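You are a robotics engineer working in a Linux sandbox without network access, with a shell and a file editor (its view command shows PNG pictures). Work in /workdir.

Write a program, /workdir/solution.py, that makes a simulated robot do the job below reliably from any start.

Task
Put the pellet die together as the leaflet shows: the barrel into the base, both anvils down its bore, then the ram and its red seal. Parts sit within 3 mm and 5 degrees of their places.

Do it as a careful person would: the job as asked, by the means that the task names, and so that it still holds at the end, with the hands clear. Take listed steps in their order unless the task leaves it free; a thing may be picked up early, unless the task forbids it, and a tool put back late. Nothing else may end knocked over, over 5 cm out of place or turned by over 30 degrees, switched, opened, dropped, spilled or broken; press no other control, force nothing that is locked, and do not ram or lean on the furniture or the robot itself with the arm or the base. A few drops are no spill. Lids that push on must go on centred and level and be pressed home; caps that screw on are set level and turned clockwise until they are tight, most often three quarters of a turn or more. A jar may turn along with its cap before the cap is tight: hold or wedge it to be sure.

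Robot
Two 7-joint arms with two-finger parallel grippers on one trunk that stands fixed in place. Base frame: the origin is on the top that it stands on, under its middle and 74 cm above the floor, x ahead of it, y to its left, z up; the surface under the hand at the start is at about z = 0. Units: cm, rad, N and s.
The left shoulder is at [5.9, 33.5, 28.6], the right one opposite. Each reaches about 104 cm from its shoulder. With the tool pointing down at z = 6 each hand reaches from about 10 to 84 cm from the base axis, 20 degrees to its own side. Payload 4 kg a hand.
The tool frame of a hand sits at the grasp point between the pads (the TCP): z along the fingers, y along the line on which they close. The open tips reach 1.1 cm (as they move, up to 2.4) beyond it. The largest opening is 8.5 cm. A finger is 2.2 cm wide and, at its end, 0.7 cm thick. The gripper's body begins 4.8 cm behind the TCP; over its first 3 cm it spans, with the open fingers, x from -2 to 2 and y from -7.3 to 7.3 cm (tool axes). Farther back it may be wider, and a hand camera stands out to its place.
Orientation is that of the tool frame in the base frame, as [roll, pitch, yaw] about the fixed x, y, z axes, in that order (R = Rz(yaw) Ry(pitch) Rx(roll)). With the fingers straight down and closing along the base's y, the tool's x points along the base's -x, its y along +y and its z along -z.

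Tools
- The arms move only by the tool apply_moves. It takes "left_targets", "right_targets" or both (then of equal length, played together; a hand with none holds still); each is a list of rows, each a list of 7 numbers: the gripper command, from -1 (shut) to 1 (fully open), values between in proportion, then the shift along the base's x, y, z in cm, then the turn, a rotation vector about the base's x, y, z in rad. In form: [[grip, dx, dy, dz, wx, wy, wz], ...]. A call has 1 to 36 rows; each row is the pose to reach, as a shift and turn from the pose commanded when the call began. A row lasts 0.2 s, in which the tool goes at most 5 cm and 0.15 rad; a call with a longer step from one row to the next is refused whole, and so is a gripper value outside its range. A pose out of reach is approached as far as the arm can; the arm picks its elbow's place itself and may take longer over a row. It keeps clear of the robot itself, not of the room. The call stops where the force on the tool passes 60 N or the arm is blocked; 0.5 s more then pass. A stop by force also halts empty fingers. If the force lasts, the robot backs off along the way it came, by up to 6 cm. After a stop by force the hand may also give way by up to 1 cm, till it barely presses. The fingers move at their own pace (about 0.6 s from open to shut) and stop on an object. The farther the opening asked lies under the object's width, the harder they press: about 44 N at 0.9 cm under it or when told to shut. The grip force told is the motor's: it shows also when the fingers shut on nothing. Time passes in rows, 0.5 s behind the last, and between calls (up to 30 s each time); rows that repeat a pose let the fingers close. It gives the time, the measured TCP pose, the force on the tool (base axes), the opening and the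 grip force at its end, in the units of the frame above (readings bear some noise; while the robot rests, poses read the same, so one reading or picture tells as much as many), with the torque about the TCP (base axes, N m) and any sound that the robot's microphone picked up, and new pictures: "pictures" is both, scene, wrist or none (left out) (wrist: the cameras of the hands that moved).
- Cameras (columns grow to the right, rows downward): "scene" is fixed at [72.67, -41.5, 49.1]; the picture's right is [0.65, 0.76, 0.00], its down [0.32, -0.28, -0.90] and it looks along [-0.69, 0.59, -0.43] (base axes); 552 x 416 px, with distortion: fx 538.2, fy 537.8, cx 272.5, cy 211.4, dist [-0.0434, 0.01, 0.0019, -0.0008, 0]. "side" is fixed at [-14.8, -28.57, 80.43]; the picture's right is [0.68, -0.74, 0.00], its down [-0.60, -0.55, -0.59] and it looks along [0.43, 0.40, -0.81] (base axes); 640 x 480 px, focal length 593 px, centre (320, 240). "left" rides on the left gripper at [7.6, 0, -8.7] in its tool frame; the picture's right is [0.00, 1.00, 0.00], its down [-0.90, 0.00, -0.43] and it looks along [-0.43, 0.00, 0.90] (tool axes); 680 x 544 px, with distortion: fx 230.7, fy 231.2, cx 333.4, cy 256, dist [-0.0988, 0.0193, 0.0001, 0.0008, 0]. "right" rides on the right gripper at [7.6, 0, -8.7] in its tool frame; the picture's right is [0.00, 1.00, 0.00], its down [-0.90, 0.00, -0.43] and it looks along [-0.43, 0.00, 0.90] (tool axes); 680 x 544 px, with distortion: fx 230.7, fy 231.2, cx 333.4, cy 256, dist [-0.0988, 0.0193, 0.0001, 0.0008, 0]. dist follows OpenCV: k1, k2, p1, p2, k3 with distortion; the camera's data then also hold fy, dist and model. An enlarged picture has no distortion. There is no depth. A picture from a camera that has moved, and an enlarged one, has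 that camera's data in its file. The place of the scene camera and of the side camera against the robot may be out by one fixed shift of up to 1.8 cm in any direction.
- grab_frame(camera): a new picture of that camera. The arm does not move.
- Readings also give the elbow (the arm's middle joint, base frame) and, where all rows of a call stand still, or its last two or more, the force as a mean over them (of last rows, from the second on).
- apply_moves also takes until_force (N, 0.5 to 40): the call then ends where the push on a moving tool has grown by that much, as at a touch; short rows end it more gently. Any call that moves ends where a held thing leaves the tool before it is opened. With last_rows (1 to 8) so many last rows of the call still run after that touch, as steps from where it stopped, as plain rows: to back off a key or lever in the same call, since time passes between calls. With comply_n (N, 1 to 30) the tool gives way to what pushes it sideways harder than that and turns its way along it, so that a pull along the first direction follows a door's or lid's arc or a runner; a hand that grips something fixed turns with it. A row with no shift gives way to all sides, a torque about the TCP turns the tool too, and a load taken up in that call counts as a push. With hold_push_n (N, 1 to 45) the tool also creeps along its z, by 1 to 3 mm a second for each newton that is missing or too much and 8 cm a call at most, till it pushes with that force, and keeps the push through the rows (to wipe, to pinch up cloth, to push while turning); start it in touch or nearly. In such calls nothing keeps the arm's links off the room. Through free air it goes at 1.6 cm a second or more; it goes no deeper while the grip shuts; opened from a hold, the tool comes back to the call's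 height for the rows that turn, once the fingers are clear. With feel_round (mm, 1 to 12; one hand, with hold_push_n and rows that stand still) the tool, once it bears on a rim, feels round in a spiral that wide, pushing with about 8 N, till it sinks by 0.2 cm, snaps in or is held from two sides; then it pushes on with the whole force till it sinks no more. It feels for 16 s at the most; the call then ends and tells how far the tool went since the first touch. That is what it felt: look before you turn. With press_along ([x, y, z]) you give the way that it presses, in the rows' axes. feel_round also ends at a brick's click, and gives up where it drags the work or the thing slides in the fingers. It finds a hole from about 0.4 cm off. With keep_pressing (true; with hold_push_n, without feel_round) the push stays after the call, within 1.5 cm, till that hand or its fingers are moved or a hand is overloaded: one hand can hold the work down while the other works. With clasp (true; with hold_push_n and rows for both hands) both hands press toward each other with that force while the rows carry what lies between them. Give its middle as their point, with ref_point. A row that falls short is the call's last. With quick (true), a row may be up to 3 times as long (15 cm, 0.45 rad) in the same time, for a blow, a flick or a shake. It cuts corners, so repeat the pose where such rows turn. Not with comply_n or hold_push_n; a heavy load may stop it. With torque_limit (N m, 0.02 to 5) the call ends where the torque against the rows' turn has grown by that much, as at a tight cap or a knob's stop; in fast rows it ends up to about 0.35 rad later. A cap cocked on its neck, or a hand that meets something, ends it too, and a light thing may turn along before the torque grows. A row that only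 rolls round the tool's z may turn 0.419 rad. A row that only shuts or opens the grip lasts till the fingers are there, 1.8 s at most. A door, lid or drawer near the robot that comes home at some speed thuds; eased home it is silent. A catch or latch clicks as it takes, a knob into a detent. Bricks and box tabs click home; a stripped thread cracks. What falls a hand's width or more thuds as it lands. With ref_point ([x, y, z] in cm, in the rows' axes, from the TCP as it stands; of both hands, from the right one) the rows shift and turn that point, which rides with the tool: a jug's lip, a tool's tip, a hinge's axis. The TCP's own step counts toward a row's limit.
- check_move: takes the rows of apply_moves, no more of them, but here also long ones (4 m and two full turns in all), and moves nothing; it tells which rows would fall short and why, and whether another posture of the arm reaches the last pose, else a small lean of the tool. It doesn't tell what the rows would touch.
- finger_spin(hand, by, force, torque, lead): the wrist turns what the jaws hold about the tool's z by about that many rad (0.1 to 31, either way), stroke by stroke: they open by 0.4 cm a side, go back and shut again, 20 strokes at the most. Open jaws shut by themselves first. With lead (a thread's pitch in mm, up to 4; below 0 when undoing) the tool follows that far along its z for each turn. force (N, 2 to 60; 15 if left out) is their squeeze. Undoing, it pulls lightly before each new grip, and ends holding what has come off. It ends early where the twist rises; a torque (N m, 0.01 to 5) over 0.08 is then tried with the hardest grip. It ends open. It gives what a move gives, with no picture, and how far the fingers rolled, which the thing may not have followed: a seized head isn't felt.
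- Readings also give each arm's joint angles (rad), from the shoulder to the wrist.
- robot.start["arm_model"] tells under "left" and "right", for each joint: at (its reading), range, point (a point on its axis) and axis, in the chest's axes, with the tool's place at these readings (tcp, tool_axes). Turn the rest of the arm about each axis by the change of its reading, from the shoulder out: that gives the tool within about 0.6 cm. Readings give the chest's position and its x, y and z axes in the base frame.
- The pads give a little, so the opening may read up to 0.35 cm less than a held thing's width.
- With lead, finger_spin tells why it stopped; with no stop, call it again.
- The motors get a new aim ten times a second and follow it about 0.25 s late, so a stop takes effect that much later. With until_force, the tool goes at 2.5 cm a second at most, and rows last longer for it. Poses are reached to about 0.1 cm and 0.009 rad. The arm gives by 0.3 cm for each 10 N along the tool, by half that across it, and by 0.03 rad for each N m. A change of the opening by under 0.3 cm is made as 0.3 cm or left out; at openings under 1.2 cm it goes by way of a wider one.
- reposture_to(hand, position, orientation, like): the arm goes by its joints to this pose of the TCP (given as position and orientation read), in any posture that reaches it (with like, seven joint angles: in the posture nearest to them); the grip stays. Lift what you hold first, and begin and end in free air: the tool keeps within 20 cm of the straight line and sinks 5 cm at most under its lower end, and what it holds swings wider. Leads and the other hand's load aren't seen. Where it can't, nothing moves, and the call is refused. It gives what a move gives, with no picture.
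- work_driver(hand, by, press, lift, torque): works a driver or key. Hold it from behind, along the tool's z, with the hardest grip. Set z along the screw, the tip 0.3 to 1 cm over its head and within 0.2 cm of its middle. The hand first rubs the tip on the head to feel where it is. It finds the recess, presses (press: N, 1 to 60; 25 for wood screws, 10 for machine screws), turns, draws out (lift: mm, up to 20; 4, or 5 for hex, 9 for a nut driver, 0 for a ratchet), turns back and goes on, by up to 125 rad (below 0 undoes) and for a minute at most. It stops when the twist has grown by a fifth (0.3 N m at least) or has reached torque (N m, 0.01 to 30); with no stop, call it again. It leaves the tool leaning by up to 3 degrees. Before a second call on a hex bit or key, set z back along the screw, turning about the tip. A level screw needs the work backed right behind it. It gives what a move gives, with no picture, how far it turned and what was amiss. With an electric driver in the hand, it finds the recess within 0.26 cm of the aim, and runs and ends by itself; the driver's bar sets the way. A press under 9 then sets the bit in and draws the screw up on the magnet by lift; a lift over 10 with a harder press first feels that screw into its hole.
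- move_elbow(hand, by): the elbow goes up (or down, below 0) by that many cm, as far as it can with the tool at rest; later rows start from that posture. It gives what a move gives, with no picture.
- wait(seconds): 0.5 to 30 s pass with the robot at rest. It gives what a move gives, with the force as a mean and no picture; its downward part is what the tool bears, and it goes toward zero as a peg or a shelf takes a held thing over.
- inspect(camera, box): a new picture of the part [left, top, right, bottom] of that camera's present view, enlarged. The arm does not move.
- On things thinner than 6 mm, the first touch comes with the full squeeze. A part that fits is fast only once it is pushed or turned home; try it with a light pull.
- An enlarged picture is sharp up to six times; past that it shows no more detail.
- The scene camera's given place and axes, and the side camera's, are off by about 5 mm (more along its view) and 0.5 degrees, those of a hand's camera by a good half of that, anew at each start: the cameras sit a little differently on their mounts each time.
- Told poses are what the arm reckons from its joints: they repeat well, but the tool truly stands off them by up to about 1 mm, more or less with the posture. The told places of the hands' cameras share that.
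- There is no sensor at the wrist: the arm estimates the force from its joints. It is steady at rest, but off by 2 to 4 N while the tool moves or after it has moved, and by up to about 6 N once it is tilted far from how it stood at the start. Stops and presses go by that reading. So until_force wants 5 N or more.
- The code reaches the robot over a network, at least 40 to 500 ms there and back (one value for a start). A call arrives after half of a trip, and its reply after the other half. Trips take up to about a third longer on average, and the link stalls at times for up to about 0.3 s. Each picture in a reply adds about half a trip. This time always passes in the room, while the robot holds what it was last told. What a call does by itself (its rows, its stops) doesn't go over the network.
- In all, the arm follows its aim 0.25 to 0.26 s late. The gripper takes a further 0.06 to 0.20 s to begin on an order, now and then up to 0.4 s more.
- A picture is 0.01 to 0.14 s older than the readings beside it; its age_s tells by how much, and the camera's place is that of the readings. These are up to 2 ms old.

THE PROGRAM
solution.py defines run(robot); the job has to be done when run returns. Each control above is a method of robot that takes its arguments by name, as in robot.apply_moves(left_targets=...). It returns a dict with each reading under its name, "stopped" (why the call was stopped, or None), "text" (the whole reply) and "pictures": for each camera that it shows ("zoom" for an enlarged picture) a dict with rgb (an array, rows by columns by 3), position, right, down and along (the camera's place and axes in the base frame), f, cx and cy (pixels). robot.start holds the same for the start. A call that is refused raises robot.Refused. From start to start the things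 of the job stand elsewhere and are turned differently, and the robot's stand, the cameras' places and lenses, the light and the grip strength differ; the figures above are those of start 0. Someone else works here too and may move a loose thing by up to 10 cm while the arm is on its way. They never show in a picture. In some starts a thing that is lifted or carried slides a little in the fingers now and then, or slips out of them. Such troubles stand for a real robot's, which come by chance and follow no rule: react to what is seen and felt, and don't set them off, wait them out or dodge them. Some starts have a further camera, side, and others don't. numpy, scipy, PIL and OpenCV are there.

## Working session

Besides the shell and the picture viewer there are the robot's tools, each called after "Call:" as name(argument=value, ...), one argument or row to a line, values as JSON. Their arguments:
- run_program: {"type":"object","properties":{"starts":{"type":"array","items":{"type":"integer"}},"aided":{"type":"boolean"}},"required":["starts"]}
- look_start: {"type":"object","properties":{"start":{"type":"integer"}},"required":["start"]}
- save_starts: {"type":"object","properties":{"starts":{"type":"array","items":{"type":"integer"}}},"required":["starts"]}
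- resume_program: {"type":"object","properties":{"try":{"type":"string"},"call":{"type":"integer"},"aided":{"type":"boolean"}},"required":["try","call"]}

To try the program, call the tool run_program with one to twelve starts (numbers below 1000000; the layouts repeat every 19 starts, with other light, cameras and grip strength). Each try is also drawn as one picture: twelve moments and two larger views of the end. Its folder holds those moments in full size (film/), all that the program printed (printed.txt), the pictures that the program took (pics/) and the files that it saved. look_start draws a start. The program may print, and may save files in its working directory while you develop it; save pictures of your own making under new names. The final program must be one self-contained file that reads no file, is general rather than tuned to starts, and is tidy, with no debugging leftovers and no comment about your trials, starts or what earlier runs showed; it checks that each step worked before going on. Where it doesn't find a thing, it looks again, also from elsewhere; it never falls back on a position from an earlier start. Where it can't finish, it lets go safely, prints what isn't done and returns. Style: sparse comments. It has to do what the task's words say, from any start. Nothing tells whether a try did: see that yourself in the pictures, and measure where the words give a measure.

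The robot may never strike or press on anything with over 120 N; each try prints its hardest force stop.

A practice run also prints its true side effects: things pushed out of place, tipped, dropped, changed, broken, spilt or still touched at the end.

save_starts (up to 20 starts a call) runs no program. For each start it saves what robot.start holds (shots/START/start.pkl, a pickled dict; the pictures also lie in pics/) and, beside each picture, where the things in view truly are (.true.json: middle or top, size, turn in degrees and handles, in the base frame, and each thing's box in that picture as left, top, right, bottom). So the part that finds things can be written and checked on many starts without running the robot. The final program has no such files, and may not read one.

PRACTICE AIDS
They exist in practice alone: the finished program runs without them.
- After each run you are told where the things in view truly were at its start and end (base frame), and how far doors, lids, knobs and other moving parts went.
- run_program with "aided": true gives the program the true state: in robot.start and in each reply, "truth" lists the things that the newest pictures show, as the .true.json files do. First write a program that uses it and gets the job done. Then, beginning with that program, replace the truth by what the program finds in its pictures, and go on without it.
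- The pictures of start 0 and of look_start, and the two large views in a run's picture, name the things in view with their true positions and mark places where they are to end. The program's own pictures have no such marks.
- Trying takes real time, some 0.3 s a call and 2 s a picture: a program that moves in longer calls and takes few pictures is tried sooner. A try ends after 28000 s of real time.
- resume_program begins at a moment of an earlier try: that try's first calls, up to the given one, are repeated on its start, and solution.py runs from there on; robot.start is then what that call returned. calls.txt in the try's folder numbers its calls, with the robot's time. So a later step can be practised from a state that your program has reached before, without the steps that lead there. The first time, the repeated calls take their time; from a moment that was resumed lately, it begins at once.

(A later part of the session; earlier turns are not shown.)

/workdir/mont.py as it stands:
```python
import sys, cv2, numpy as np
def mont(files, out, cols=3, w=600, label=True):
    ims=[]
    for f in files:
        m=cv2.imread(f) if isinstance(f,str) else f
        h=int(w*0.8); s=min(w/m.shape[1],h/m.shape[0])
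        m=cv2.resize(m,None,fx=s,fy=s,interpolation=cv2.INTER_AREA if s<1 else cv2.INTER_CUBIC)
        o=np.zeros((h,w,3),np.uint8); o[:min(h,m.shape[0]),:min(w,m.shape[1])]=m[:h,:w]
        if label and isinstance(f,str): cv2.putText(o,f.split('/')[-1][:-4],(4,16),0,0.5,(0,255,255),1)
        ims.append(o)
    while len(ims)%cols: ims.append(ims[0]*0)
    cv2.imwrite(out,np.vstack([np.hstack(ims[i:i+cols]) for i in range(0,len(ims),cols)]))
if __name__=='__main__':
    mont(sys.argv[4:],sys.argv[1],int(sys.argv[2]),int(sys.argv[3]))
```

View /workdir/v/a.jpg

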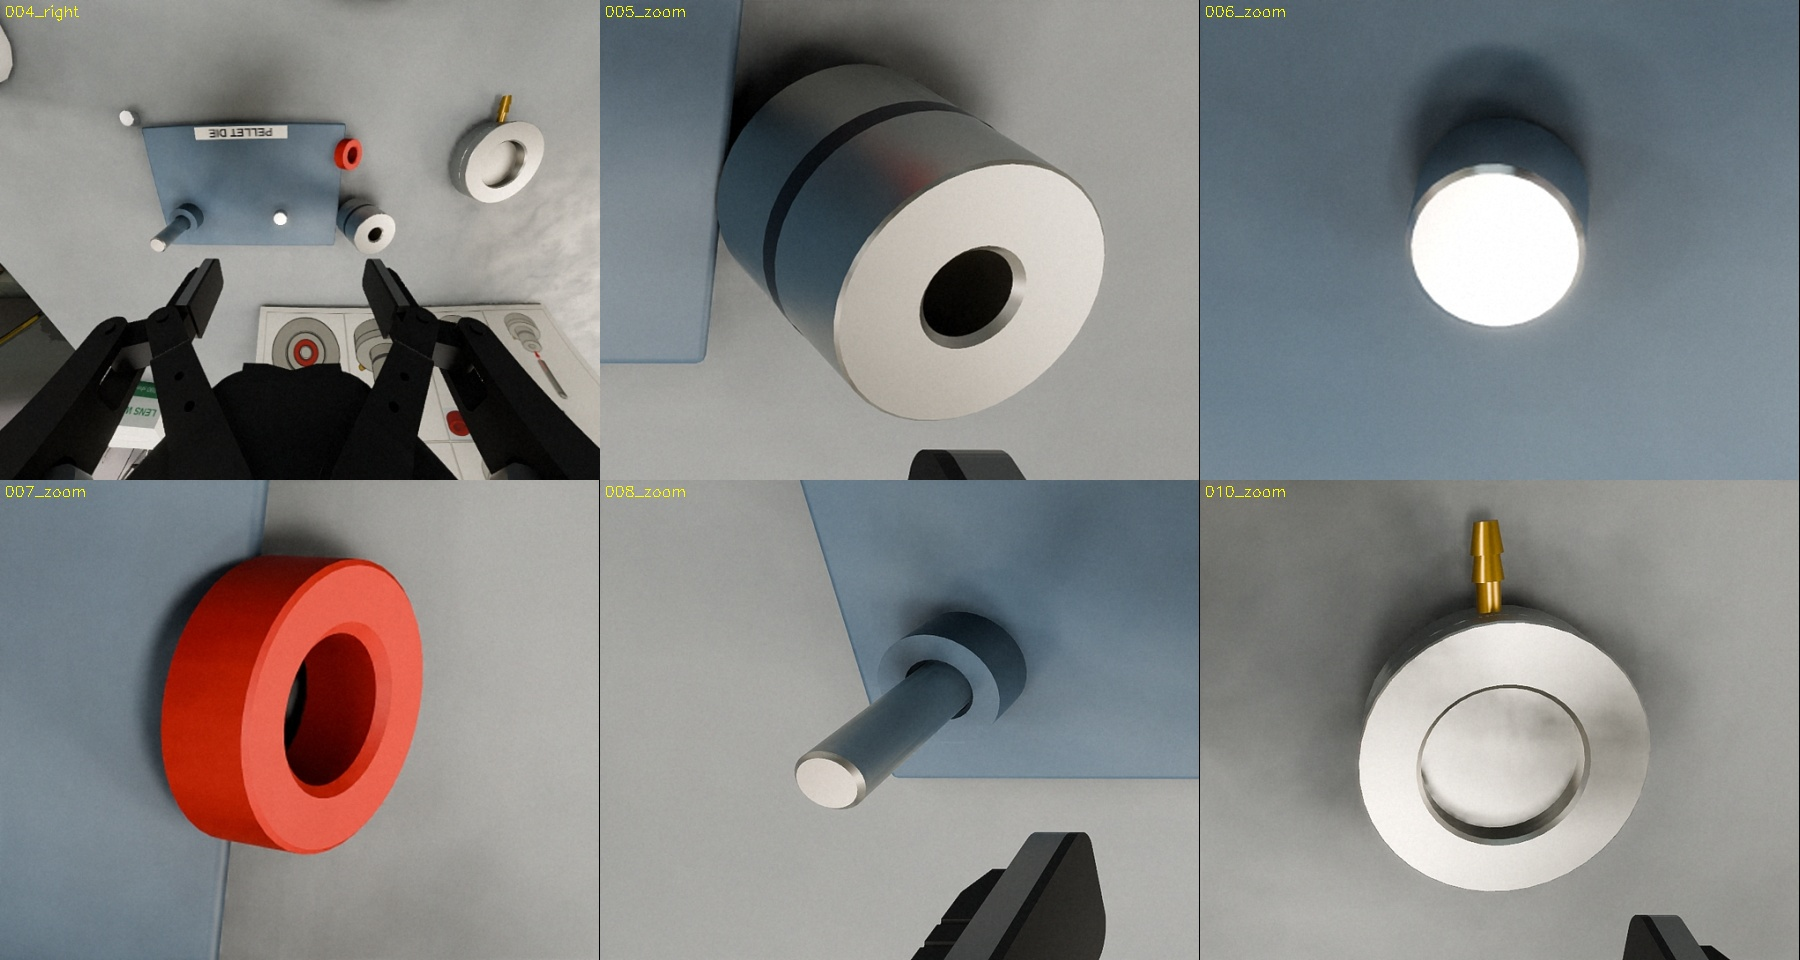

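View /workdir/v/b.jpg

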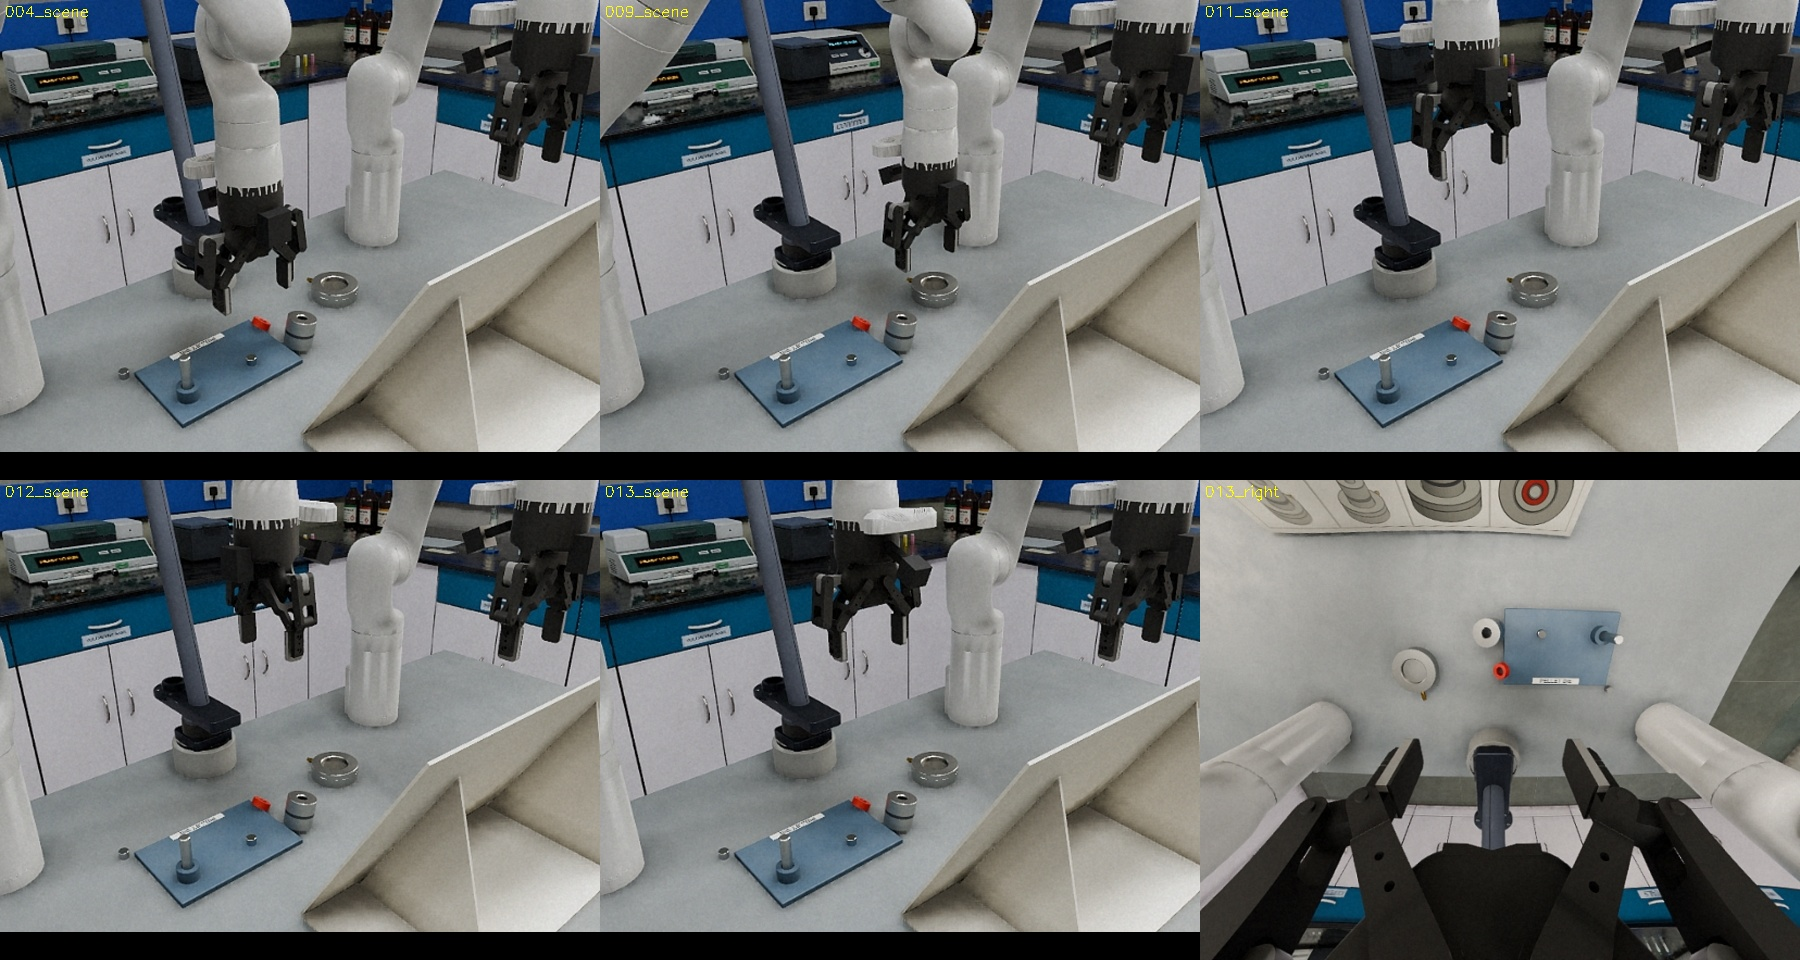

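```bash
cd /workdir
cat > dev.py <<'EOF'
import numpy as np, pickle
from scipy.spatial.transform import Rotation as Rot
np.set_printoptions(precision=3, suppress=True, linewidth=200)
def down(yaw, tilt=0):
    return Rot.from_euler('xyz', [np.pi, 0, yaw]) * Rot.from_rotvec([0, tilt, 0])
def proj(c, p):
    d = np.array(p) - c['position']
    z = d @ c['along']; x = d @ c['right'] / z; y = d @ c['down'] / z
    k = c.get('dist', np.zeros(5)); r2 = x*x+y*y; s = 1+k[0]*r2+k[1]*r2*r2
    return c['f']*x*s+c['cx'], c['f']*y*s+c['cy'], z
class D:
    def __init__(s, robot):
        s.robot = robot; s.r = robot.start; s.g = {'left': 1, 'right': 1}; s.log = []
        s.cam = dict(s.r['pictures']); s.T = {}; s.upd(s.r)
        s.intr = {k: {a: b for a, b in v.items() if a != 'rgb'} for k, v in s.cam.items()}
    def upd(s, r):
        if 'clock' in r: s.r = r
        s.cam.update(r.get('pictures', {}))
        if r.get('truth'):
            T = {}
            for t in r['truth']: T.setdefault(t['name'], []).append(t)
            s.T.update(T)
        return r
    def pose(s, h):
        return np.array(s.r[h+'_position'], float), Rot.from_euler('xyz', s.r[h+'_orientation'])
    def rows(s, h, p, R=None, step=3, other=False):
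        p0, R0 = s.pose(h); R = R0 if R is None else R
        d = np.array(p) - p0; w = (R * R0.inv()).as_rotvec()
        if other: w = w - 2*np.pi*w/np.linalg.norm(w)
        n = int(max(1, np.ceil(np.linalg.norm(d) / step), np.ceil(np.linalg.norm(w) / 0.14)))
        return [[s.g[h], *(d * k / n), *(w * k / n)] for k in range(1, n + 1)]
    def go(s, h, p, R=None, step=3, fine=0, **kw):
        R = s.pose(h)[1] if R is None else R
        r = s.upd(s.robot.apply_moves(**{h+'_targets': s.rows(h, p, R, step)}, **kw))
        for i in range(fine):
            q, Q = s.pose(h); print('   err', q - p, (Q*R.inv()).as_rotvec())
            r = s.upd(s.robot.apply_moves(**{h+'_targets': s.rows(h, p, R, step)}))
        q, Q = s.pose(h)
        print(h, 'go', np.array(p, float), 'err', q - p, (Q*R.inv()).as_rotvec(), 'F', r[h+'_contact_force'], r[h+'_opening'], r['stopped'])
        return r
    def grip(s, h, w):
        s.g[h] = float(np.clip(-1 + 2*w/8.5, -1, 1))
        r = s.upd(s.robot.apply_moves(**{h+'_targets': [[s.g[h], 0,0,0,0,0,0]]*2}))
        print(h, 'grip', w, r[h+'_opening'], r[h+'_gripper_force'], r[h+'_contact_force'], r['stopped'])
    def camera(s, h):
        if h not in ('left', 'right'): return s.intr[h]
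        p, R = s.pose(h)
        return dict(s.intr[h], position=p+R.apply([7.6,0,-8.7]), right=R.apply([0,1,0]), down=R.apply([-.9028,0,-.43]), along=R.apply([-.43,0,.9028]))
    def zoom(s, cam, p, rad, tag='', h=None):
        u, v, z = proj(s.camera(cam), p); k = s.intr[cam]['f'] * rad / z
        q = s.upd(s.robot.inspect(camera=cam, box=[int(u-k), int(v-k), int(u+k), int(v+k)]))
        s.log.append(dict(tag=tag, cam=cam, pic=q['pictures']['zoom'], r={k: v for k, v in s.r.items() if k != 'pictures'}, truth=q.get('truth')))
    def frame(s, cam, tag=''):
        q = s.upd(s.robot.grab_frame(camera=cam))
        s.log.append(dict(tag=tag, cam=cam, pic=q['pictures'][cam], r={k: v for k, v in s.r.items() if k != 'pictures'}, truth=q.get('truth')))
    def tool(s, h, v):
        p, R = s.pose(h); return p + R.apply(v)
    def save(s): pickle.dump(s.log, open('log.pkl', 'wb'))
EOF
cat > solution.py <<'EOF'
import sys; sys.path.insert(0, '/workdir')
from dev import *
def run(robot):
    d = D(robot); h = 'right'
    C = lambda n, i=0: np.array(d.T[n][i]['centre'])
    base, barrel, ram, seal = C('die base'), C('die barrel'), C('die ram'), C('ram seal')
    anv = C('die anvil', 0) if C('die anvil', 0)[2] > 1 else C('die anvil', 1)
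    d.go(h, d.pose(h)[0] + [0, 0, 4]); d.go(h, [22, -12, 33])
    d.go(h, [20, 3, 12], down(np.pi))
    try:
        for w in (8.5, 6, 4, 2.6, 1.3, 0):
            d.grip(h, w)
            if w == 8.5: d.frame(h, 'fingers')
            if w > 5:
                for sg in (-1, 1): d.zoom(h, d.tool(h, [0, sg*w/2, 0.5]), 2.2, 'finger')
            else: d.zoom(h, d.tool(h, [0, 0, 1]), max(2.2, w/2+1), 'finger')
        d.zoom('scene', d.tool(h, [0, 0, -8]), 14, 'hand')
        d.go(h, [20, 3, 3.5], fine=2)
        d.go(h, [20, 3, 1.5], step=0.1, until_force=8)
        print(d.r['text'])
        d.zoom('scene', d.tool(h, [0, 0, 1]), 4, 'touch')
        d.go(h, [20, 3, 12]); d.grip(h, 8.5)
        for p, yaw, tilt in (([18, 2, 11], np.pi, 0), ([16, 6, 10], np.pi*0.7, 0), ([16, 4, 13], np.pi*.4, 0), ([17, 3, 12], 0.1, 0), ([19, 3, 18], -0.5, 0.3)):
            d.go(h, p, down(yaw, tilt))
            d.frame(h, 'view')
            for n, c, rad in (('base', base, 5), ('barrel', barrel, 3.5), ('seal', seal, 2), ('anvil', anv, 2), ('ram', ram, 4)):
                try: d.zoom(h, c, rad, n)
                except robot.Refused as e: print(e)
        d.zoom('scene', d.tool(h, [0, 0, -8]), 14, 'hand')
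    finally:
        d.save()
EOF
```

```text
(no output)
```

Call:
run_program(
  starts=[1],
  aided=true,
)

```text
start 1: the program ran to its end; ended at 57 s after 62 calls; force stops 0; side effects: none; picture: runs/003_start1/film.png
truly, at the start (base frame, cm): die base middle [15.8, 13.9, 1.2], turned -26.0 degrees; die barrel middle [12.8, -6.6, 2.8], turned 93.0 degrees; die anvil middle [21.3, -10.1, 1.3], turned -32.0 degrees; die anvil middle [9.6, -24.2, 0.5], turned -73.0 degrees; die ram middle [18.9, -17.7, 3.7], turned -89.0 degrees; ram seal middle [21.4, -4.9, 1.3], turned 57.0 degrees; pellet die leaflet middle [40.1, 11.8, 13.3], turned -91.0 degrees; lens wipe box middle [59.0, -36.0, 3.5], turned -97.0 degrees; die parts holder middle [16.3, -11.8, 1.2], turned -89.0 degrees
truly, at the end (base frame, cm): die base middle [15.8, 13.9, 1.2], turned -26.0 degrees; die barrel middle [12.8, -6.6, 2.8], turned 93.0 degrees; die anvil middle [21.3, -10.1, 1.3], turned -32.0 degrees; die anvil middle [9.6, -24.2, 0.5], turned -73.0 degrees; die ram middle [18.9, -17.7, 3.7], turned -89.0 degrees; ram seal middle [21.4, -4.9, 1.3], turned 57.0 degrees; die parts holder middle [16.3, -11.8, 1.2], turned -89.0 degrees; pellet die leaflet middle [40.1, 11.8, 13.3], turned -91.0 degrees
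3, -0.1] 8.5 None
right go [ 22. -12.  33.] err [ 0.   -0.01  0.01] [-0.    -0.005  0.   ] F [-0.4, 0.0, -0.5] 8.5 None
right go [20.  3. 12.] err [-0.05  0.    0.03] [-0.004  0.    -0.001] F [-0.2, -0.6, 0.4] 8.5 None
right grip 8.5 8.5 0.0 [0.1, -0.5, 0.2] None
right grip 6 6.01 0.1 [-0.1, 0.3, 0.3] None
right grip 4 4.02 0.0 [-0.1, 0.2, 0.3] None
right grip 2.6 2.61 0.0 [-0.2, 0.1, 0.3] None
right grip 1.3 1.33 0.0 [-0.1, 0.5, 0.3] None
right grip 0 0.0 30.7 [-0.1, 0.4, 0.3] None
   err [-0.01 -0.03 -0.08] [-0.002 -0.     0.   ]
   err [0.1  0.03 0.06] [0. 0. 0.]
right go [20.   3.   3.5] err [ 0.01 -0.02 -0.07] [0. 0. 0.] F [-0.1, -0.2, 0.9] 0.0 None
right go [20.   3.   1.5] err [-0.06  0.03  0.9 ] [-0.002 -0.     0.   ] F [-0.5, -0.3, 1.5] 0.0 stopped in row 16 (right hand): the force on the tool changed by as much as was asked; the commanded pose now lies on the row's line, as far along as the tool got
clock: 27.0
left_position: [42.41, 17.75, 30.44]
left_orientation: [-3.141, 0.0, -3.141]
left_contact_force: [0.1, 0.2, 0.0]
left_wrist_torque: [-0.03, -0.01, -0.02]
left_opening: 8.5
left_gripper_force: 0.0
left_joint angles: [-0.119, 0.284, -0.674, 1.6, 0.182, 1.321, 2.562]
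left_elbow: [17.29, 35.01, 69.09]
right_position: [19.94, 3.03, 2.4]
right_orientation: [-3.138, -0.003, -3.141]
right_contact_force: [-0.5, -0.3, 1.5]
right_wrist_torque: [0.07, -0.1, 0.09]
right_opening: 0.0
right_gripper_force: 30.3
right_joint angles: [0.787, 0.756, -0.592, 2.04, 0.766, 0.579, 1.222]
right_elbow: [26.61, -13.2, 59.4]
right joints allow a turn about the tool's z of: [5.934, -2.269]
chest position: [0.02, -0.0, 28.57]
chest axes: [[1.0, 0.0, 0.0], [0.0, 1.0, 0.0], [0.0, 0.0, 1.0]]
stopped in row 16 (right hand): the force on the tool changed by as much as was asked; the commanded pose now lies on the row's line, as far along as the tool got
right go [20.  3. 12.] err [-0.02 -0.04  0.04] [ 0.002  0.    -0.   ] F [0.9, -0.2, -0.1] 0.0 None
right grip 8.5 8.5 0.0 [0.9, -0.1, 0.0] None
right go [18.  2. 11.] err [ 0.04 -0.06 -0.02] [0.006 0.002 0.002] F [0.2, 0.1, 0.4] 8.5 None
right go [16.  6. 10.] err [-0.03  0.11  0.  ] [-0.005  0.003 -0.003] F [-0.3, -0.9, 1.6] 8.5 None
right go [16.  4. 13.] err [-0.05 -0.04  0.05] [-0.004 -0.005  0.003] F [-0.9, 0.0, -0.3] 8.5 None
right go [17.  3. 12.] err [ 0.03  0.04 -0.03] [ 0.006 -0.006 -0.004] F [-0.8, -0.1, 1.1] 8.5 None
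right go [19.  3. 18.] err [-0.03 -0.01  0.07] [ 0.     0.006 -0.005] F [0.2, 0.3, 0.5] 8.5 None
```

```bash
cd /workdir; python3 -c "
import pickle,cv2,mont
L=pickle.load(open('runs/003_start1/log.pkl','rb'))
print([(i,l['tag']) for i,l in enumerate(L)])
mont.mont([l['pic']['rgb'][:,:,::-1].copy() for l in L[:12]][1:]+[L[-1]['pic']['rgb'][:,:,::-1].copy()],'v/a.jpg',4,480)
"
```

```text
[(0, 'fingers'), (1, 'finger'), (2, 'finger'), (3, 'finger'), (4, 'finger'), (5, 'finger'), (6, 'finger'), (7, 'finger'), (8, 'finger'), (9, 'hand'), (10, 'touch'), (11, 'view'), (12, 'base'), (13, 'barrel'), (14, 'seal'), (15, 'anvil'), (16, 'ram'), (17, 'view'), (18, 'base'), (19, 'barrel'), (20, 'seal'), (21, 'anvil'), (22, 'ram'), (23, 'view'), (24, 'base'), (25, 'barrel'), (26, 'seal'), (27, 'anvil'), (28, 'ram'), (29, 'view'), (30, 'base'), (31, 'barrel'), (32, 'seal'), (33, 'anvil'), (34, 'ram'), (35, 'view'), (36, 'base'), (37, 'barrel'), (38, 'seal'), (39, 'anvil'), (40, 'ram'), (41, 'hand')]
```

View /workdir/v/a.jpg

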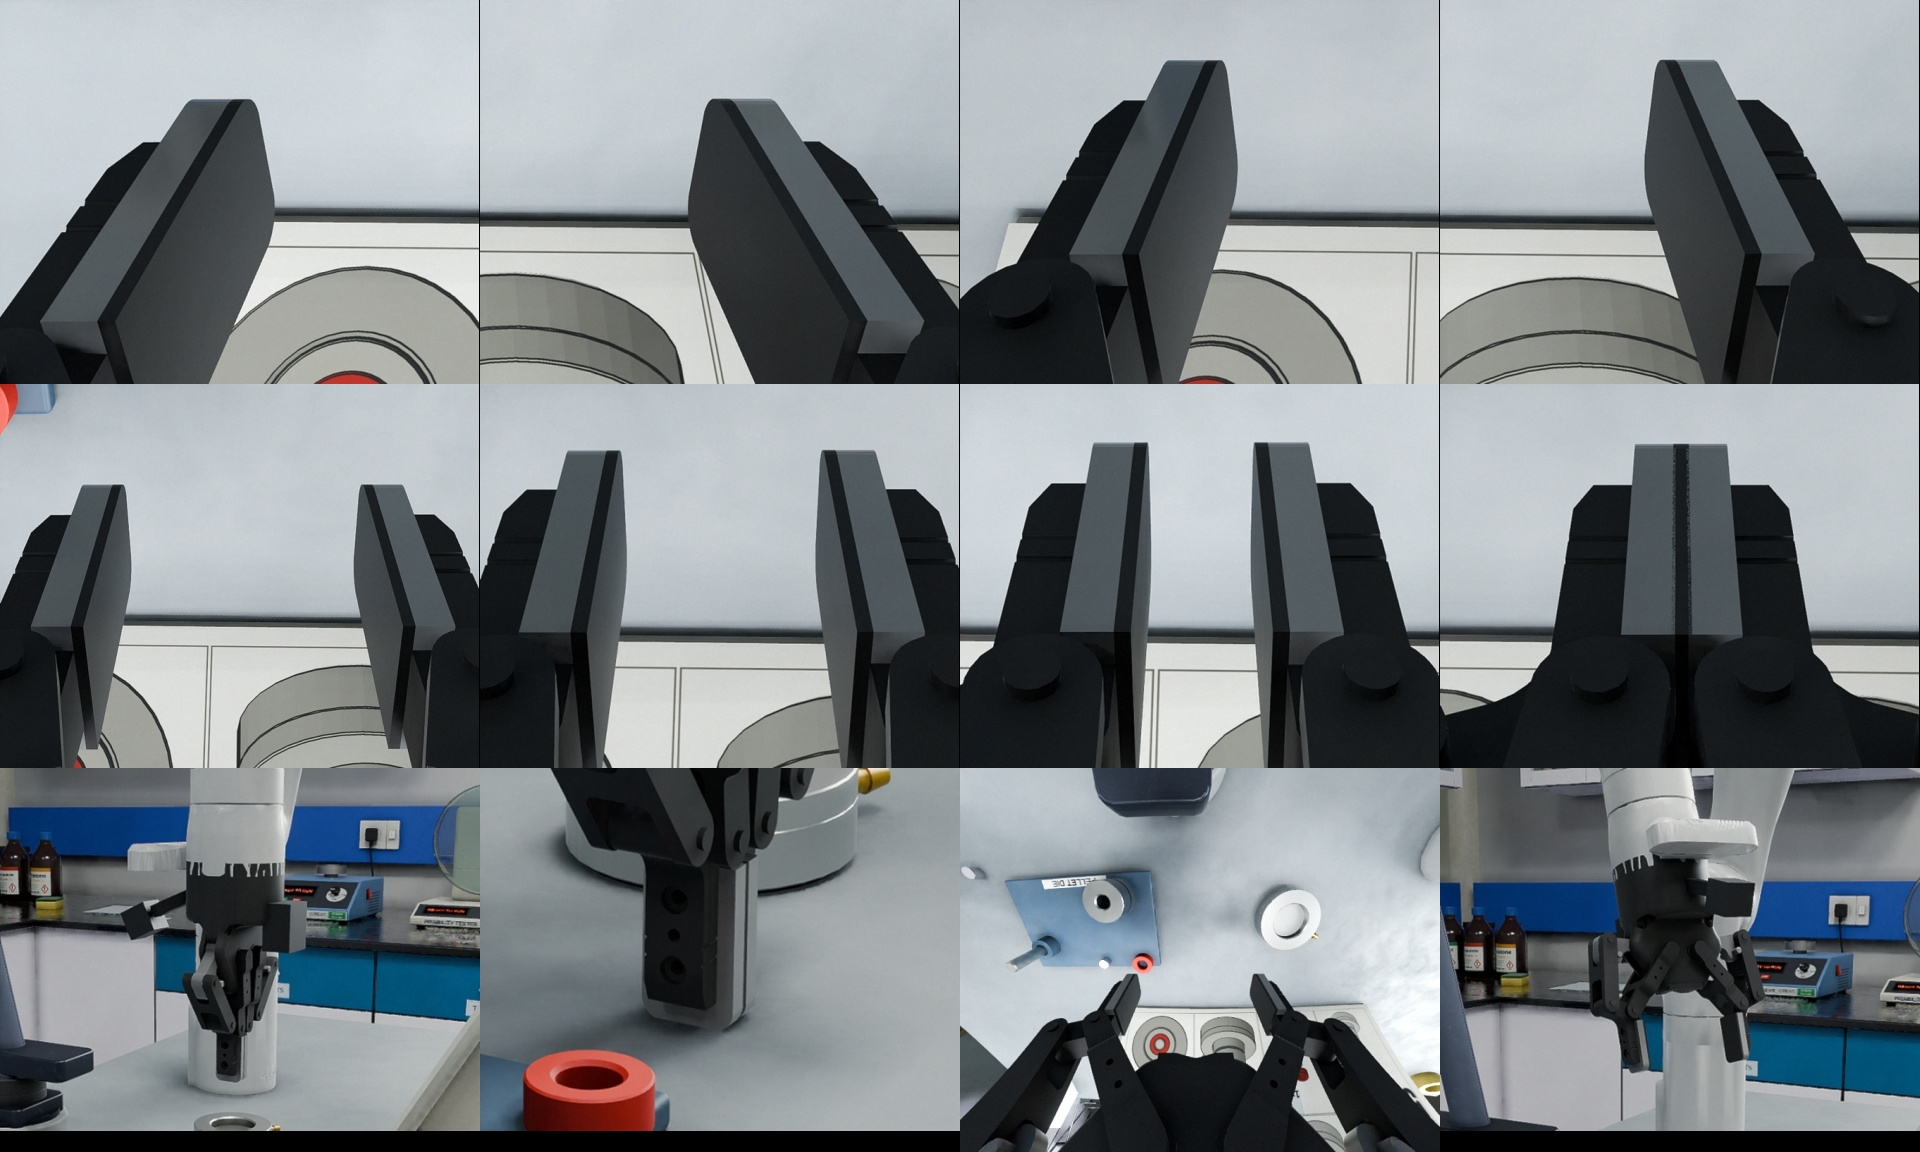

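```bash
cd /workdir; cat > solution.py <<'EOF'
import sys; sys.path.insert(0, '/workdir')
from dev import *
def run(robot):
    d = D(robot); h = 'right'
    C = lambda n, i=0: np.array(d.T[n][i]['centre'])
    base, barrel, ram, seal = C('die base'), C('die barrel'), C('die ram'), C('ram seal')
    anv = C('die anvil', 0) if C('die anvil', 0)[2] > 1 else C('die anvil', 1)
    d.go(h, d.pose(h)[0] + [0, 0, 4]); d.go(h, [22, -12, 33])
    R = down(-np.pi/2)
    xy = lambda p, z: np.array([p[0], p[1], z])
    def truth():
        d.frame(h, 'view')
        print('   TRUTH', [(n, t['centre'], t['tilt']) for n in d.T for t in d.T[n] if n[:3] in ('die', 'ram')])
    def cycle(name, p, zg, wopen, wshut, zh, zend, inhand, rad, force=10):
        d.go(h, xy(p, 14), R); d.grip(h, wopen)
        d.go(h, xy(p, zg+3), R); d.zoom(h, p, rad, name+' pre')
        d.go(h, xy(p, zg), R, step=0.5, until_force=10)
        d.zoom(h, p, rad, name+' around')
        d.grip(h, wshut)
        d.zoom(h, p, rad, name+' gripped')
        d.go(h, xy(p, 14), R, step=1)
        d.zoom(h, d.tool(h, [0, 0, inhand]), rad, name+' held')
        truth()
        d.go(h, xy(base, 14), R)
        d.go(h, xy(base, zh), R, step=1)
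        truth()
        d.zoom(h, d.tool(h, [0, 0, inhand+0.5]), rad+0.5, name+' hover')
        d.zoom('scene', d.tool(h, [0, 0, inhand+0.5]), 5, name+' hover')
        d.go(h, xy(base, zend), R, step=0.15, until_force=force)
        truth()
        d.zoom('scene', d.tool(h, [0, 0, inhand+0.5]), 5, name+' in')
        d.grip(h, wopen)
        d.go(h, xy(base, 14), R, step=1)
        truth()
        d.zoom(h, xy(base, 5), 5, name+' done')
    try:
        d.go(h, [22, -10, 20], R)
        cycle('barrel', barrel, 5.05, 6, 0, 7.2, 5.0, 2.2, 3.5)
        top = C('die barrel')[2] + 2
        cycle('anvil', anv, 1.8-0.5+2.4, 3, 0, top+0.5+2.4+0.3, top+2.4+0.05, 2.4, 1.5)
        cycle('ram', ram, 6.6-1.6+2.4, 3, 0, top+4.2+2.4+0.3, top+4.2+2.4-3.3, 3.7, 3.5)
        cycle('seal', seal, 0.8+0.3+2.35, 4.2, 2.4, C('die ram')[2]+2.9+0.3+2.35+0.3, top+2.35, 2.1, 2, 25)
    finally:
        d.save()
EOF
```

```text
(no output)
```

Call:
run_program(
  starts=[1],
  aided=true,
)

```text
start 1: the program ran to its end; ended at 120 s after 95 calls; force stops 0; side effects: none; picture: runs/004_start1/film.png
truly, at the start (base frame, cm): die base middle [15.8, 13.9, 1.2], turned -26.0 degrees; die barrel middle [12.8, -6.6, 2.8], turned 93.0 degrees; die anvil middle [21.3, -10.1, 1.3], turned -32.0 degrees; die anvil middle [9.6, -24.2, 0.5], turned -73.0 degrees; die ram middle [18.9, -17.7, 3.7], turned -89.0 degrees; ram seal middle [21.4, -4.9, 1.3], turned 57.0 degrees; pellet die leaflet middle [40.1, 11.8, 13.3], turned -91.0 degrees; lens wipe box middle [59.0, -36.0, 3.5], turned -97.0 degrees; die parts holder middle [16.3, -11.8, 1.2], turned -89.0 degrees
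truly, at the end (base frame, cm): die base middle [15.8, 13.9, 1.2], turned -26.0 degrees; die barrel middle [15.4, 13.0, 3.6], turned 95.0 degrees; die anvil middle [15.8, 13.9, 6.1], turned -37.0 degrees; die anvil middle [9.6, -24.2, 0.5], turned -73.0 degrees; die ram middle [18.9, -17.7, 3.7], turned -89.0 degrees; ram seal middle [15.8, 13.9, 7.0], turned 53.0 degrees; pellet die leaflet middle [40.1, 11.8, 13.3], turned -91.0 degrees; die parts holder middle [16.3, -11.8, 1.2], turned -89.0 degrees
.02 -0.03] [ 0.005  0.    -0.007] F [-0.6, 0.0, 0.7] 3.0 None
   TRUTH [('die base', [15.8, 13.9, 1.2], 0), ('die barrel', [15.4, 13.0, 3.6], 0), ('die anvil', [15.9, 14.0, 6.1], 0), ('die anvil', [9.6, -24.2, 0.5], 0), ('die ram', [18.9, -17.7, 3.7], 0), ('ram seal', [21.4, -4.9, 1.3], 0), ('die parts holder', [16.3, -11.8, 1.2], 0)]
right go [21.4 -4.9 14. ] err [-0.02 -0.04 -0.01] [0.001 0.004 0.002] F [-0.7, 0.3, 0.7] 3.0 None
right grip 4.2 4.21 0.1 [-0.8, 0.2, 0.8] None
right go [21.4  -4.9   6.45] err [-0.03  0.04  0.01] [-0.007  0.004  0.002] F [-0.6, -0.5, 0.9] 4.21 None
right go [21.4  -4.9   3.45] err [ 0.1  -0.02 -0.01] [-0.002 -0.006  0.002] F [-0.9, -0.7, 1.1] 4.21 None
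right grip 2.4 2.5 2.7 [-1.3, -1.0, 1.5] None
right go [21.4 -4.9 14. ] err [-0.04 -0.02  0.02] [ 0.    -0.008  0.002] F [-0.9, -0.3, 1.2] 2.5 None
   TRUTH [('die base', [15.8, 13.9, 1.2], 0), ('die barrel', [15.4, 13.0, 3.6], 0), ('die anvil', [15.9, 14.0, 6.1], 0), ('die anvil', [9.6, -24.2, 0.5], 0), ('die ram', [18.9, -17.7, 3.7], 0), ('ram seal', [21.4, -4.9, 11.8], 0), ('die parts holder', [16.3, -11.8, 1.2], 0)]
right go [15.8 13.9 14. ] err [-0.04  0.12 -0.07] [-0.005  0.002  0.002] F [-0.4, -0.1, 1.1] 2.5 None
right go [15.8  13.9   9.55] err [ 0.03 -0.08  0.04] [ 0.     0.006 -0.005] F [-1.3, 0.5, 0.5] 2.5 None
   TRUTH [('die base', [15.8, 13.9, 1.2], 0), ('die barrel', [15.4, 13.0, 3.6], 0), ('die anvil', [15.9, 14.0, 6.1], 0), ('die anvil', [9.6, -24.2, 0.5], 0), ('die ram', [18.9, -17.7, 3.7], 0), ('ram seal', [15.8, 13.9, 7.4], 0), ('die parts holder', [16.3, -11.8, 1.2], 0)]
right go [15.8  13.9   8.55] err [-0.02 -0.07  0.11] [ 0.002 -0.002  0.002] F [-1.3, -0.3, 0.9] 2.54 stopped in row 7 (right hand): the held thing left the tool; the commanded pose is now the measured one
   TRUTH [('die base', [15.8, 13.9, 1.2], 0), ('die barrel', [15.4, 13.0, 3.6], 0), ('die anvil', [15.8, 13.9, 6.1], 0), ('die anvil', [9.6, -24.2, 0.5], 0), ('die ram', [18.9, -17.7, 3.7], 0), ('ram seal', [15.8, 13.9, 7.0], 2), ('die parts holder', [16.3, -11.8, 1.2], 0)]
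right grip 4.2 4.25 0.0 [-1.0, 0.0, 1.1] None
right go [15.8 13.9 14. ] err [-0.02 -0.04  0.05] [ 0.005 -0.    -0.   ] F [0.1, 0.0, 0.8] 4.25 None
   TRUTH [('die base', [15.8, 13.9, 1.2], 0), ('die barrel', [15.4, 13.0, 3.6], 0), ('die anvil', [15.8, 13.9, 6.1], 0), ('die anvil', [9.6, -24.2, 0.5], 0), ('die ram', [18.9, -17.7, 3.7], 0), ('ram seal', [15.8, 13.9, 7.0], 2), ('die parts holder', [16.3, -11.8, 1.2], 0)]
```

```bash
cd /workdir; sed 's/the commanded pose.*//; s/, (.die parts holder.*//; s/die //g' runs/004_start1/printed.txt | head -48 | cut -c1-230; python3 -c "
import pickle,cv2,mont
L=pickle.load(open('runs/004_start1/log.pkl','rb'))
L=[l for l in L if l['tag']!='view']
ims=[]
for l in L:
    m=l['pic']['rgb'][:,:,::-1].copy(); cv2.putText(m,l['tag'],(5,30),0,1,(0,255,255),2); ims.append(m)
mont.mont([m for m,l in zip(ims,L) if l['tag'].split()[1] in ('gripped','held','hover','in','done')],'v/a.jpg',6,330)
"
```

```text
right go [ 43.11 -15.95  35.1 ] err [-0.02  0.   -0.04] [ 0.001 -0.002  0.   ] F [-0.6, 0.3, -0.1] 8.5 None
right go [ 22. -12.  33.] err [-0.02 -0.02 -0.04] [-0.003 -0.003  0.   ] F [-0.7, 0.0, -0.3] 8.5 None
right go [ 22. -10.  20.] err [-0.01  0.05  0.03] [-0.003  0.007 -0.   ] F [-0.6, -0.1, -0.4] 8.5 None
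right go [12.8 -6.6 14. ] err [ 0.03 -0.09  0.03] [-0.002 -0.006 -0.004] F [-0.7, 0.1, 1.7] 8.5 None
right grip 6 6.04 0.0 [-0.7, 0.2, 1.3] None
right go [12.8  -6.6   8.05] err [-0.03  0.   -0.02] [-0.002 -0.002  0.005] F [-0.6, -0.5, 0.3] 6.04 None
right go [12.8  -6.6   5.05] err [ 0.03  0.02 -0.02] [-0.004 -0.001  0.005] F [-0.1, -1.2, 1.1] 6.01 None
right grip 0 4.02 40.8 [-0.1, -0.8, 1.0] None
right go [12.8 -6.6 14. ] err [ 0.01 -0.04  0.1 ] [-0.002 -0.002 -0.001] F [-1.3, -0.1, -2.4] 4.02 None
   TRUTH [('base', [15.8, 13.9, 1.2], 0), ('barrel', [12.8, -6.7, 11.8], 0), ('anvil', [21.3, -10.1, 1.3], 0), ('anvil', [9.6, -24.2, 0.5], 0), ('ram', [18.9, -17.7, 3.7], 0), ('ram seal', [21.4, -4.9, 1.3], 0)
right go [15.8 13.9 14. ] err [-0.03  0.06 -0.16] [ 0.     0.008 -0.   ] F [0.2, 0.4, -2.7] 4.02 None
right go [15.8 13.9  7.2] err [ 0.03 -0.02  0.05] [ 0.005 -0.002 -0.   ] F [0.5, 0.4, -2.5] 4.02 None
   TRUTH [('base', [15.8, 13.9, 1.2], 0), ('barrel', [15.8, 13.8, 5.0], 0), ('anvil', [21.3, -10.1, 1.3], 0), ('anvil', [9.6, -24.2, 0.5], 0), ('ram', [18.9, -17.7, 3.7], 0), ('ram seal', [21.4, -4.9, 1.3], 0)
right go [15.8 13.9  5. ] err [0.05 0.   1.68] [ 0.005 -0.002 -0.002] F [0.2, 0.1, -1.5] 4.02 stopped in row 9 (right hand): the force on the tool changed by as much as was asked; 
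   TRUTH [('base', [15.8, 13.9, 1.2], 0), ('barrel', [15.8, 13.9, 4.4], 0), ('anvil', [21.3, -10.1, 1.3], 0), ('anvil', [9.6, -24.2, 0.5], 0), ('ram', [18.9, -17.7, 3.7], 0), ('ram seal', [21.4, -4.9, 1.3], 0)
right grip 6 6.04 0.0 [0.3, 0.3, 1.1] None
right go [15.8 13.9 14. ] err [-0.04 -0.05  0.03] [-0.001 -0.008  0.007] F [-0.3, 0.3, 0.8] 6.04 None
   TRUTH [('base', [15.8, 13.9, 1.2], 0), ('barrel', [15.4, 13.1, 4.2], 23), ('anvil', [21.3, -10.1, 1.3], 0), ('anvil', [9.6, -24.2, 0.5], 0), ('ram', [18.9, -17.7, 3.7], 0), ('ram seal', [21.4, -4.9, 1.3], 0)
right go [ 21.3 -10.1  14. ] err [ 0.04 -0.06  0.02] [-0.002 -0.     0.002] F [0.0, -0.7, 0.0] 6.04 None
right grip 3 3.04 0.1 [-0.1, -0.7, 0.3] None
right go [ 21.3 -10.1   6.7] err [ 0.04  0.06 -0.02] [ 0.002  0.007 -0.005] F [0.2, -0.5, -0.1] 3.04 None
right go [ 21.3 -10.1   3.7] err [-0.04 -0.03 -0.04] [ 0.  0. -0.] F [-0.6, -0.2, -0.2] 3.04 None
right grip 0 1.29 40.3 [-0.6, 0.0, 0.3] None
right go [ 21.3 -10.1  14. ] err [ 0.06 -0.07  0.03] [ 0.  0. -0.] F [-0.9, -0.1, 1.1] 1.29 None
   TRUTH [('base', [15.8, 13.9, 1.2], 0), ('barrel', [15.4, 13.1, 4.2], 23), ('anvil', [21.3, -10.1, 11.6], 0), ('anvil', [9.6, -24.2, 0.5], 0), ('ram', [18.9, -17.7, 3.7], 0), ('ram seal', [21.4, -4.9, 1.3], 0)
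right go [15.8 13.9 14. ] err [-0.1   0.08 -0.01] [ 0.  0. -0.] F [0.8, 0.2, 0.9] 1.29 None
right go [15.8 13.9  9.4] err [0.04 0.04 0.16] [ 0.001 -0.002  0.002] F [-0.7, -0.6, 4.8] 1.29 None
   TRUTH [('base', [15.8, 13.9, 1.2], 0), ('barrel', [15.4, 13.0, 4.1], 20), ('anvil', [15.9, 14.0, 7.2], 1), ('anvil', [9.6, -24.2, 0.5], 0), ('ram', [18.9, -17.7, 3.7], 0), ('ram seal', [21.4, -4.9, 1.3], 0)
right go [15.8  13.9   8.65] err [ 0.07 -0.04  0.9 ] [ 0.007 -0.004 -0.   ] F [-0.2, -0.7, 0.5] 1.29 stopped in row 6 (right hand): the force on the tool changed by as much as was asked; 
   TRUTH [('base', [15.8, 13.9, 1.2], 0), ('barrel', [15.4, 13.0, 3.6], 0), ('anvil', [15.9, 13.9, 7.2], 1), ('anvil', [9.6, -24.2, 0.5], 0), ('ram', [18.9, -17.7, 3.7], 0), ('ram seal', [21.4, -4.9, 1.3], 0)
right grip 3 2.96 0.0 [-0.2, -0.6, 0.6] None
right go [15.8 13.9 14. ] err [-0.02 -0.05 -0.03] [-0.004 -0.    -0.   ] F [-1.4, -0.2, -0.3] 2.96 None
   TRUTH [('base', [15.8, 13.9, 1.2], 0), ('barrel', [15.4, 13.0, 3.6], 0), ('anvil', [15.9, 14.0, 6.1], 0), ('anvil', [9.6, -24.2, 0.5], 0), ('ram', [18.9, -17.7, 3.7], 0), ('ram seal', [21.4, -4.9, 1.3], 0)
right go [ 18.9 -17.7  14. ] err [-0.04 -0.06 -0.03] [-0.002 -0.    -0.   ] F [-1.2, 0.5, 1.4] 2.96 None
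right grip 3 2.96 0.1 [-1.3, 0.6, 1.5] None
right go [ 18.9 -17.7  10.4] err [ 0.03 -0.01 -0.01] [0.003 0.002 0.002] F [-0.6, -0.3, 0.5] 2.96 None
right go [ 18.9 -17.7   7.4] err [0.07 0.12 2.05] [0.003 0.002 0.002] F [-1.0, -0.6, 1.1] 2.96 None
right grip 0 0.0 32.2 [-1.0, -0.2, 0.9] None
right go [ 18.9 -17.7  14. ] err [ 0.02 -0.02  0.05] [ 0.005 -0.002 -0.   ] F [-0.6, 1.2, 1.1] 0.0 None
   TRUTH [('base', [15.8, 13.9, 1.2], 0), ('barrel', [15.4, 13.0, 3.6], 0), ('anvil', [15.9, 14.0, 6.1], 0), ('anvil', [9.6, -24.2, 0.5], 0), ('ram', [18.9, -17.7, 3.7], 0), ('ram seal', [21.4, -4.9, 1.3], 0)
right go [15.8 13.9 14. ] err [-0.04  0.   -0.05] [-0.007 -0.002  0.002] F [-0.6, -0.9, 0.1] 0.0 None
right go [15.8 13.9 13.1] err [ 0.02 -0.05 -0.07] [ 0.004 -0.001  0.002] F [-1.2, 0.4, 0.8] 0.0 None
   TRUTH [('base', [15.8, 13.9, 1.2], 0), ('barrel', [15.4, 13.0, 3.6], 0), ('anvil', [15.9, 14.0, 6.1], 0), ('anvil', [9.6, -24.2, 0.5], 0), ('ram', [18.9, -17.7, 3.7], 0), ('ram seal', [21.4, -4.9, 1.3], 0)
right go [15.8 13.9  9.5] err [-0.01  0.02  0.12] [ 0.005 -0.001  0.002] F [-0.3, 0.0, 1.0] 0.0 None
   TRUTH [('base', [15.8, 13.9, 1.2], 0), ('barrel', [15.4, 13.0, 3.6], 0), ('anvil', [15.9, 14.0, 6.1], 0), ('anvil', [9.6, -24.2, 0.5], 0), ('ram', [18.9, -17.7, 3.7], 0), ('ram seal', [21.4, -4.9, 1.3], 0)
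right grip 3 3.0 0.0 [-0.3, -0.1, 0.9] None
right go [15.8 13.9 14. ] err [ 0.05 -0.02 -0.03] [ 0.005  0.    -0.007] F [-0.6, 0.0, 0.7] 3.0 None
   TRUTH [('base', [15.8, 13.9, 1.2], 0), ('barrel', [15.4, 13.0, 3.6], 0), ('anvil', [15.9, 14.0, 6.1], 0), ('anvil', [9.6, -24.2, 0.5], 0), ('ram', [18.9, -17.7, 3.7], 0), ('ram seal', [21.4, -4.9, 1.3], 0)
```

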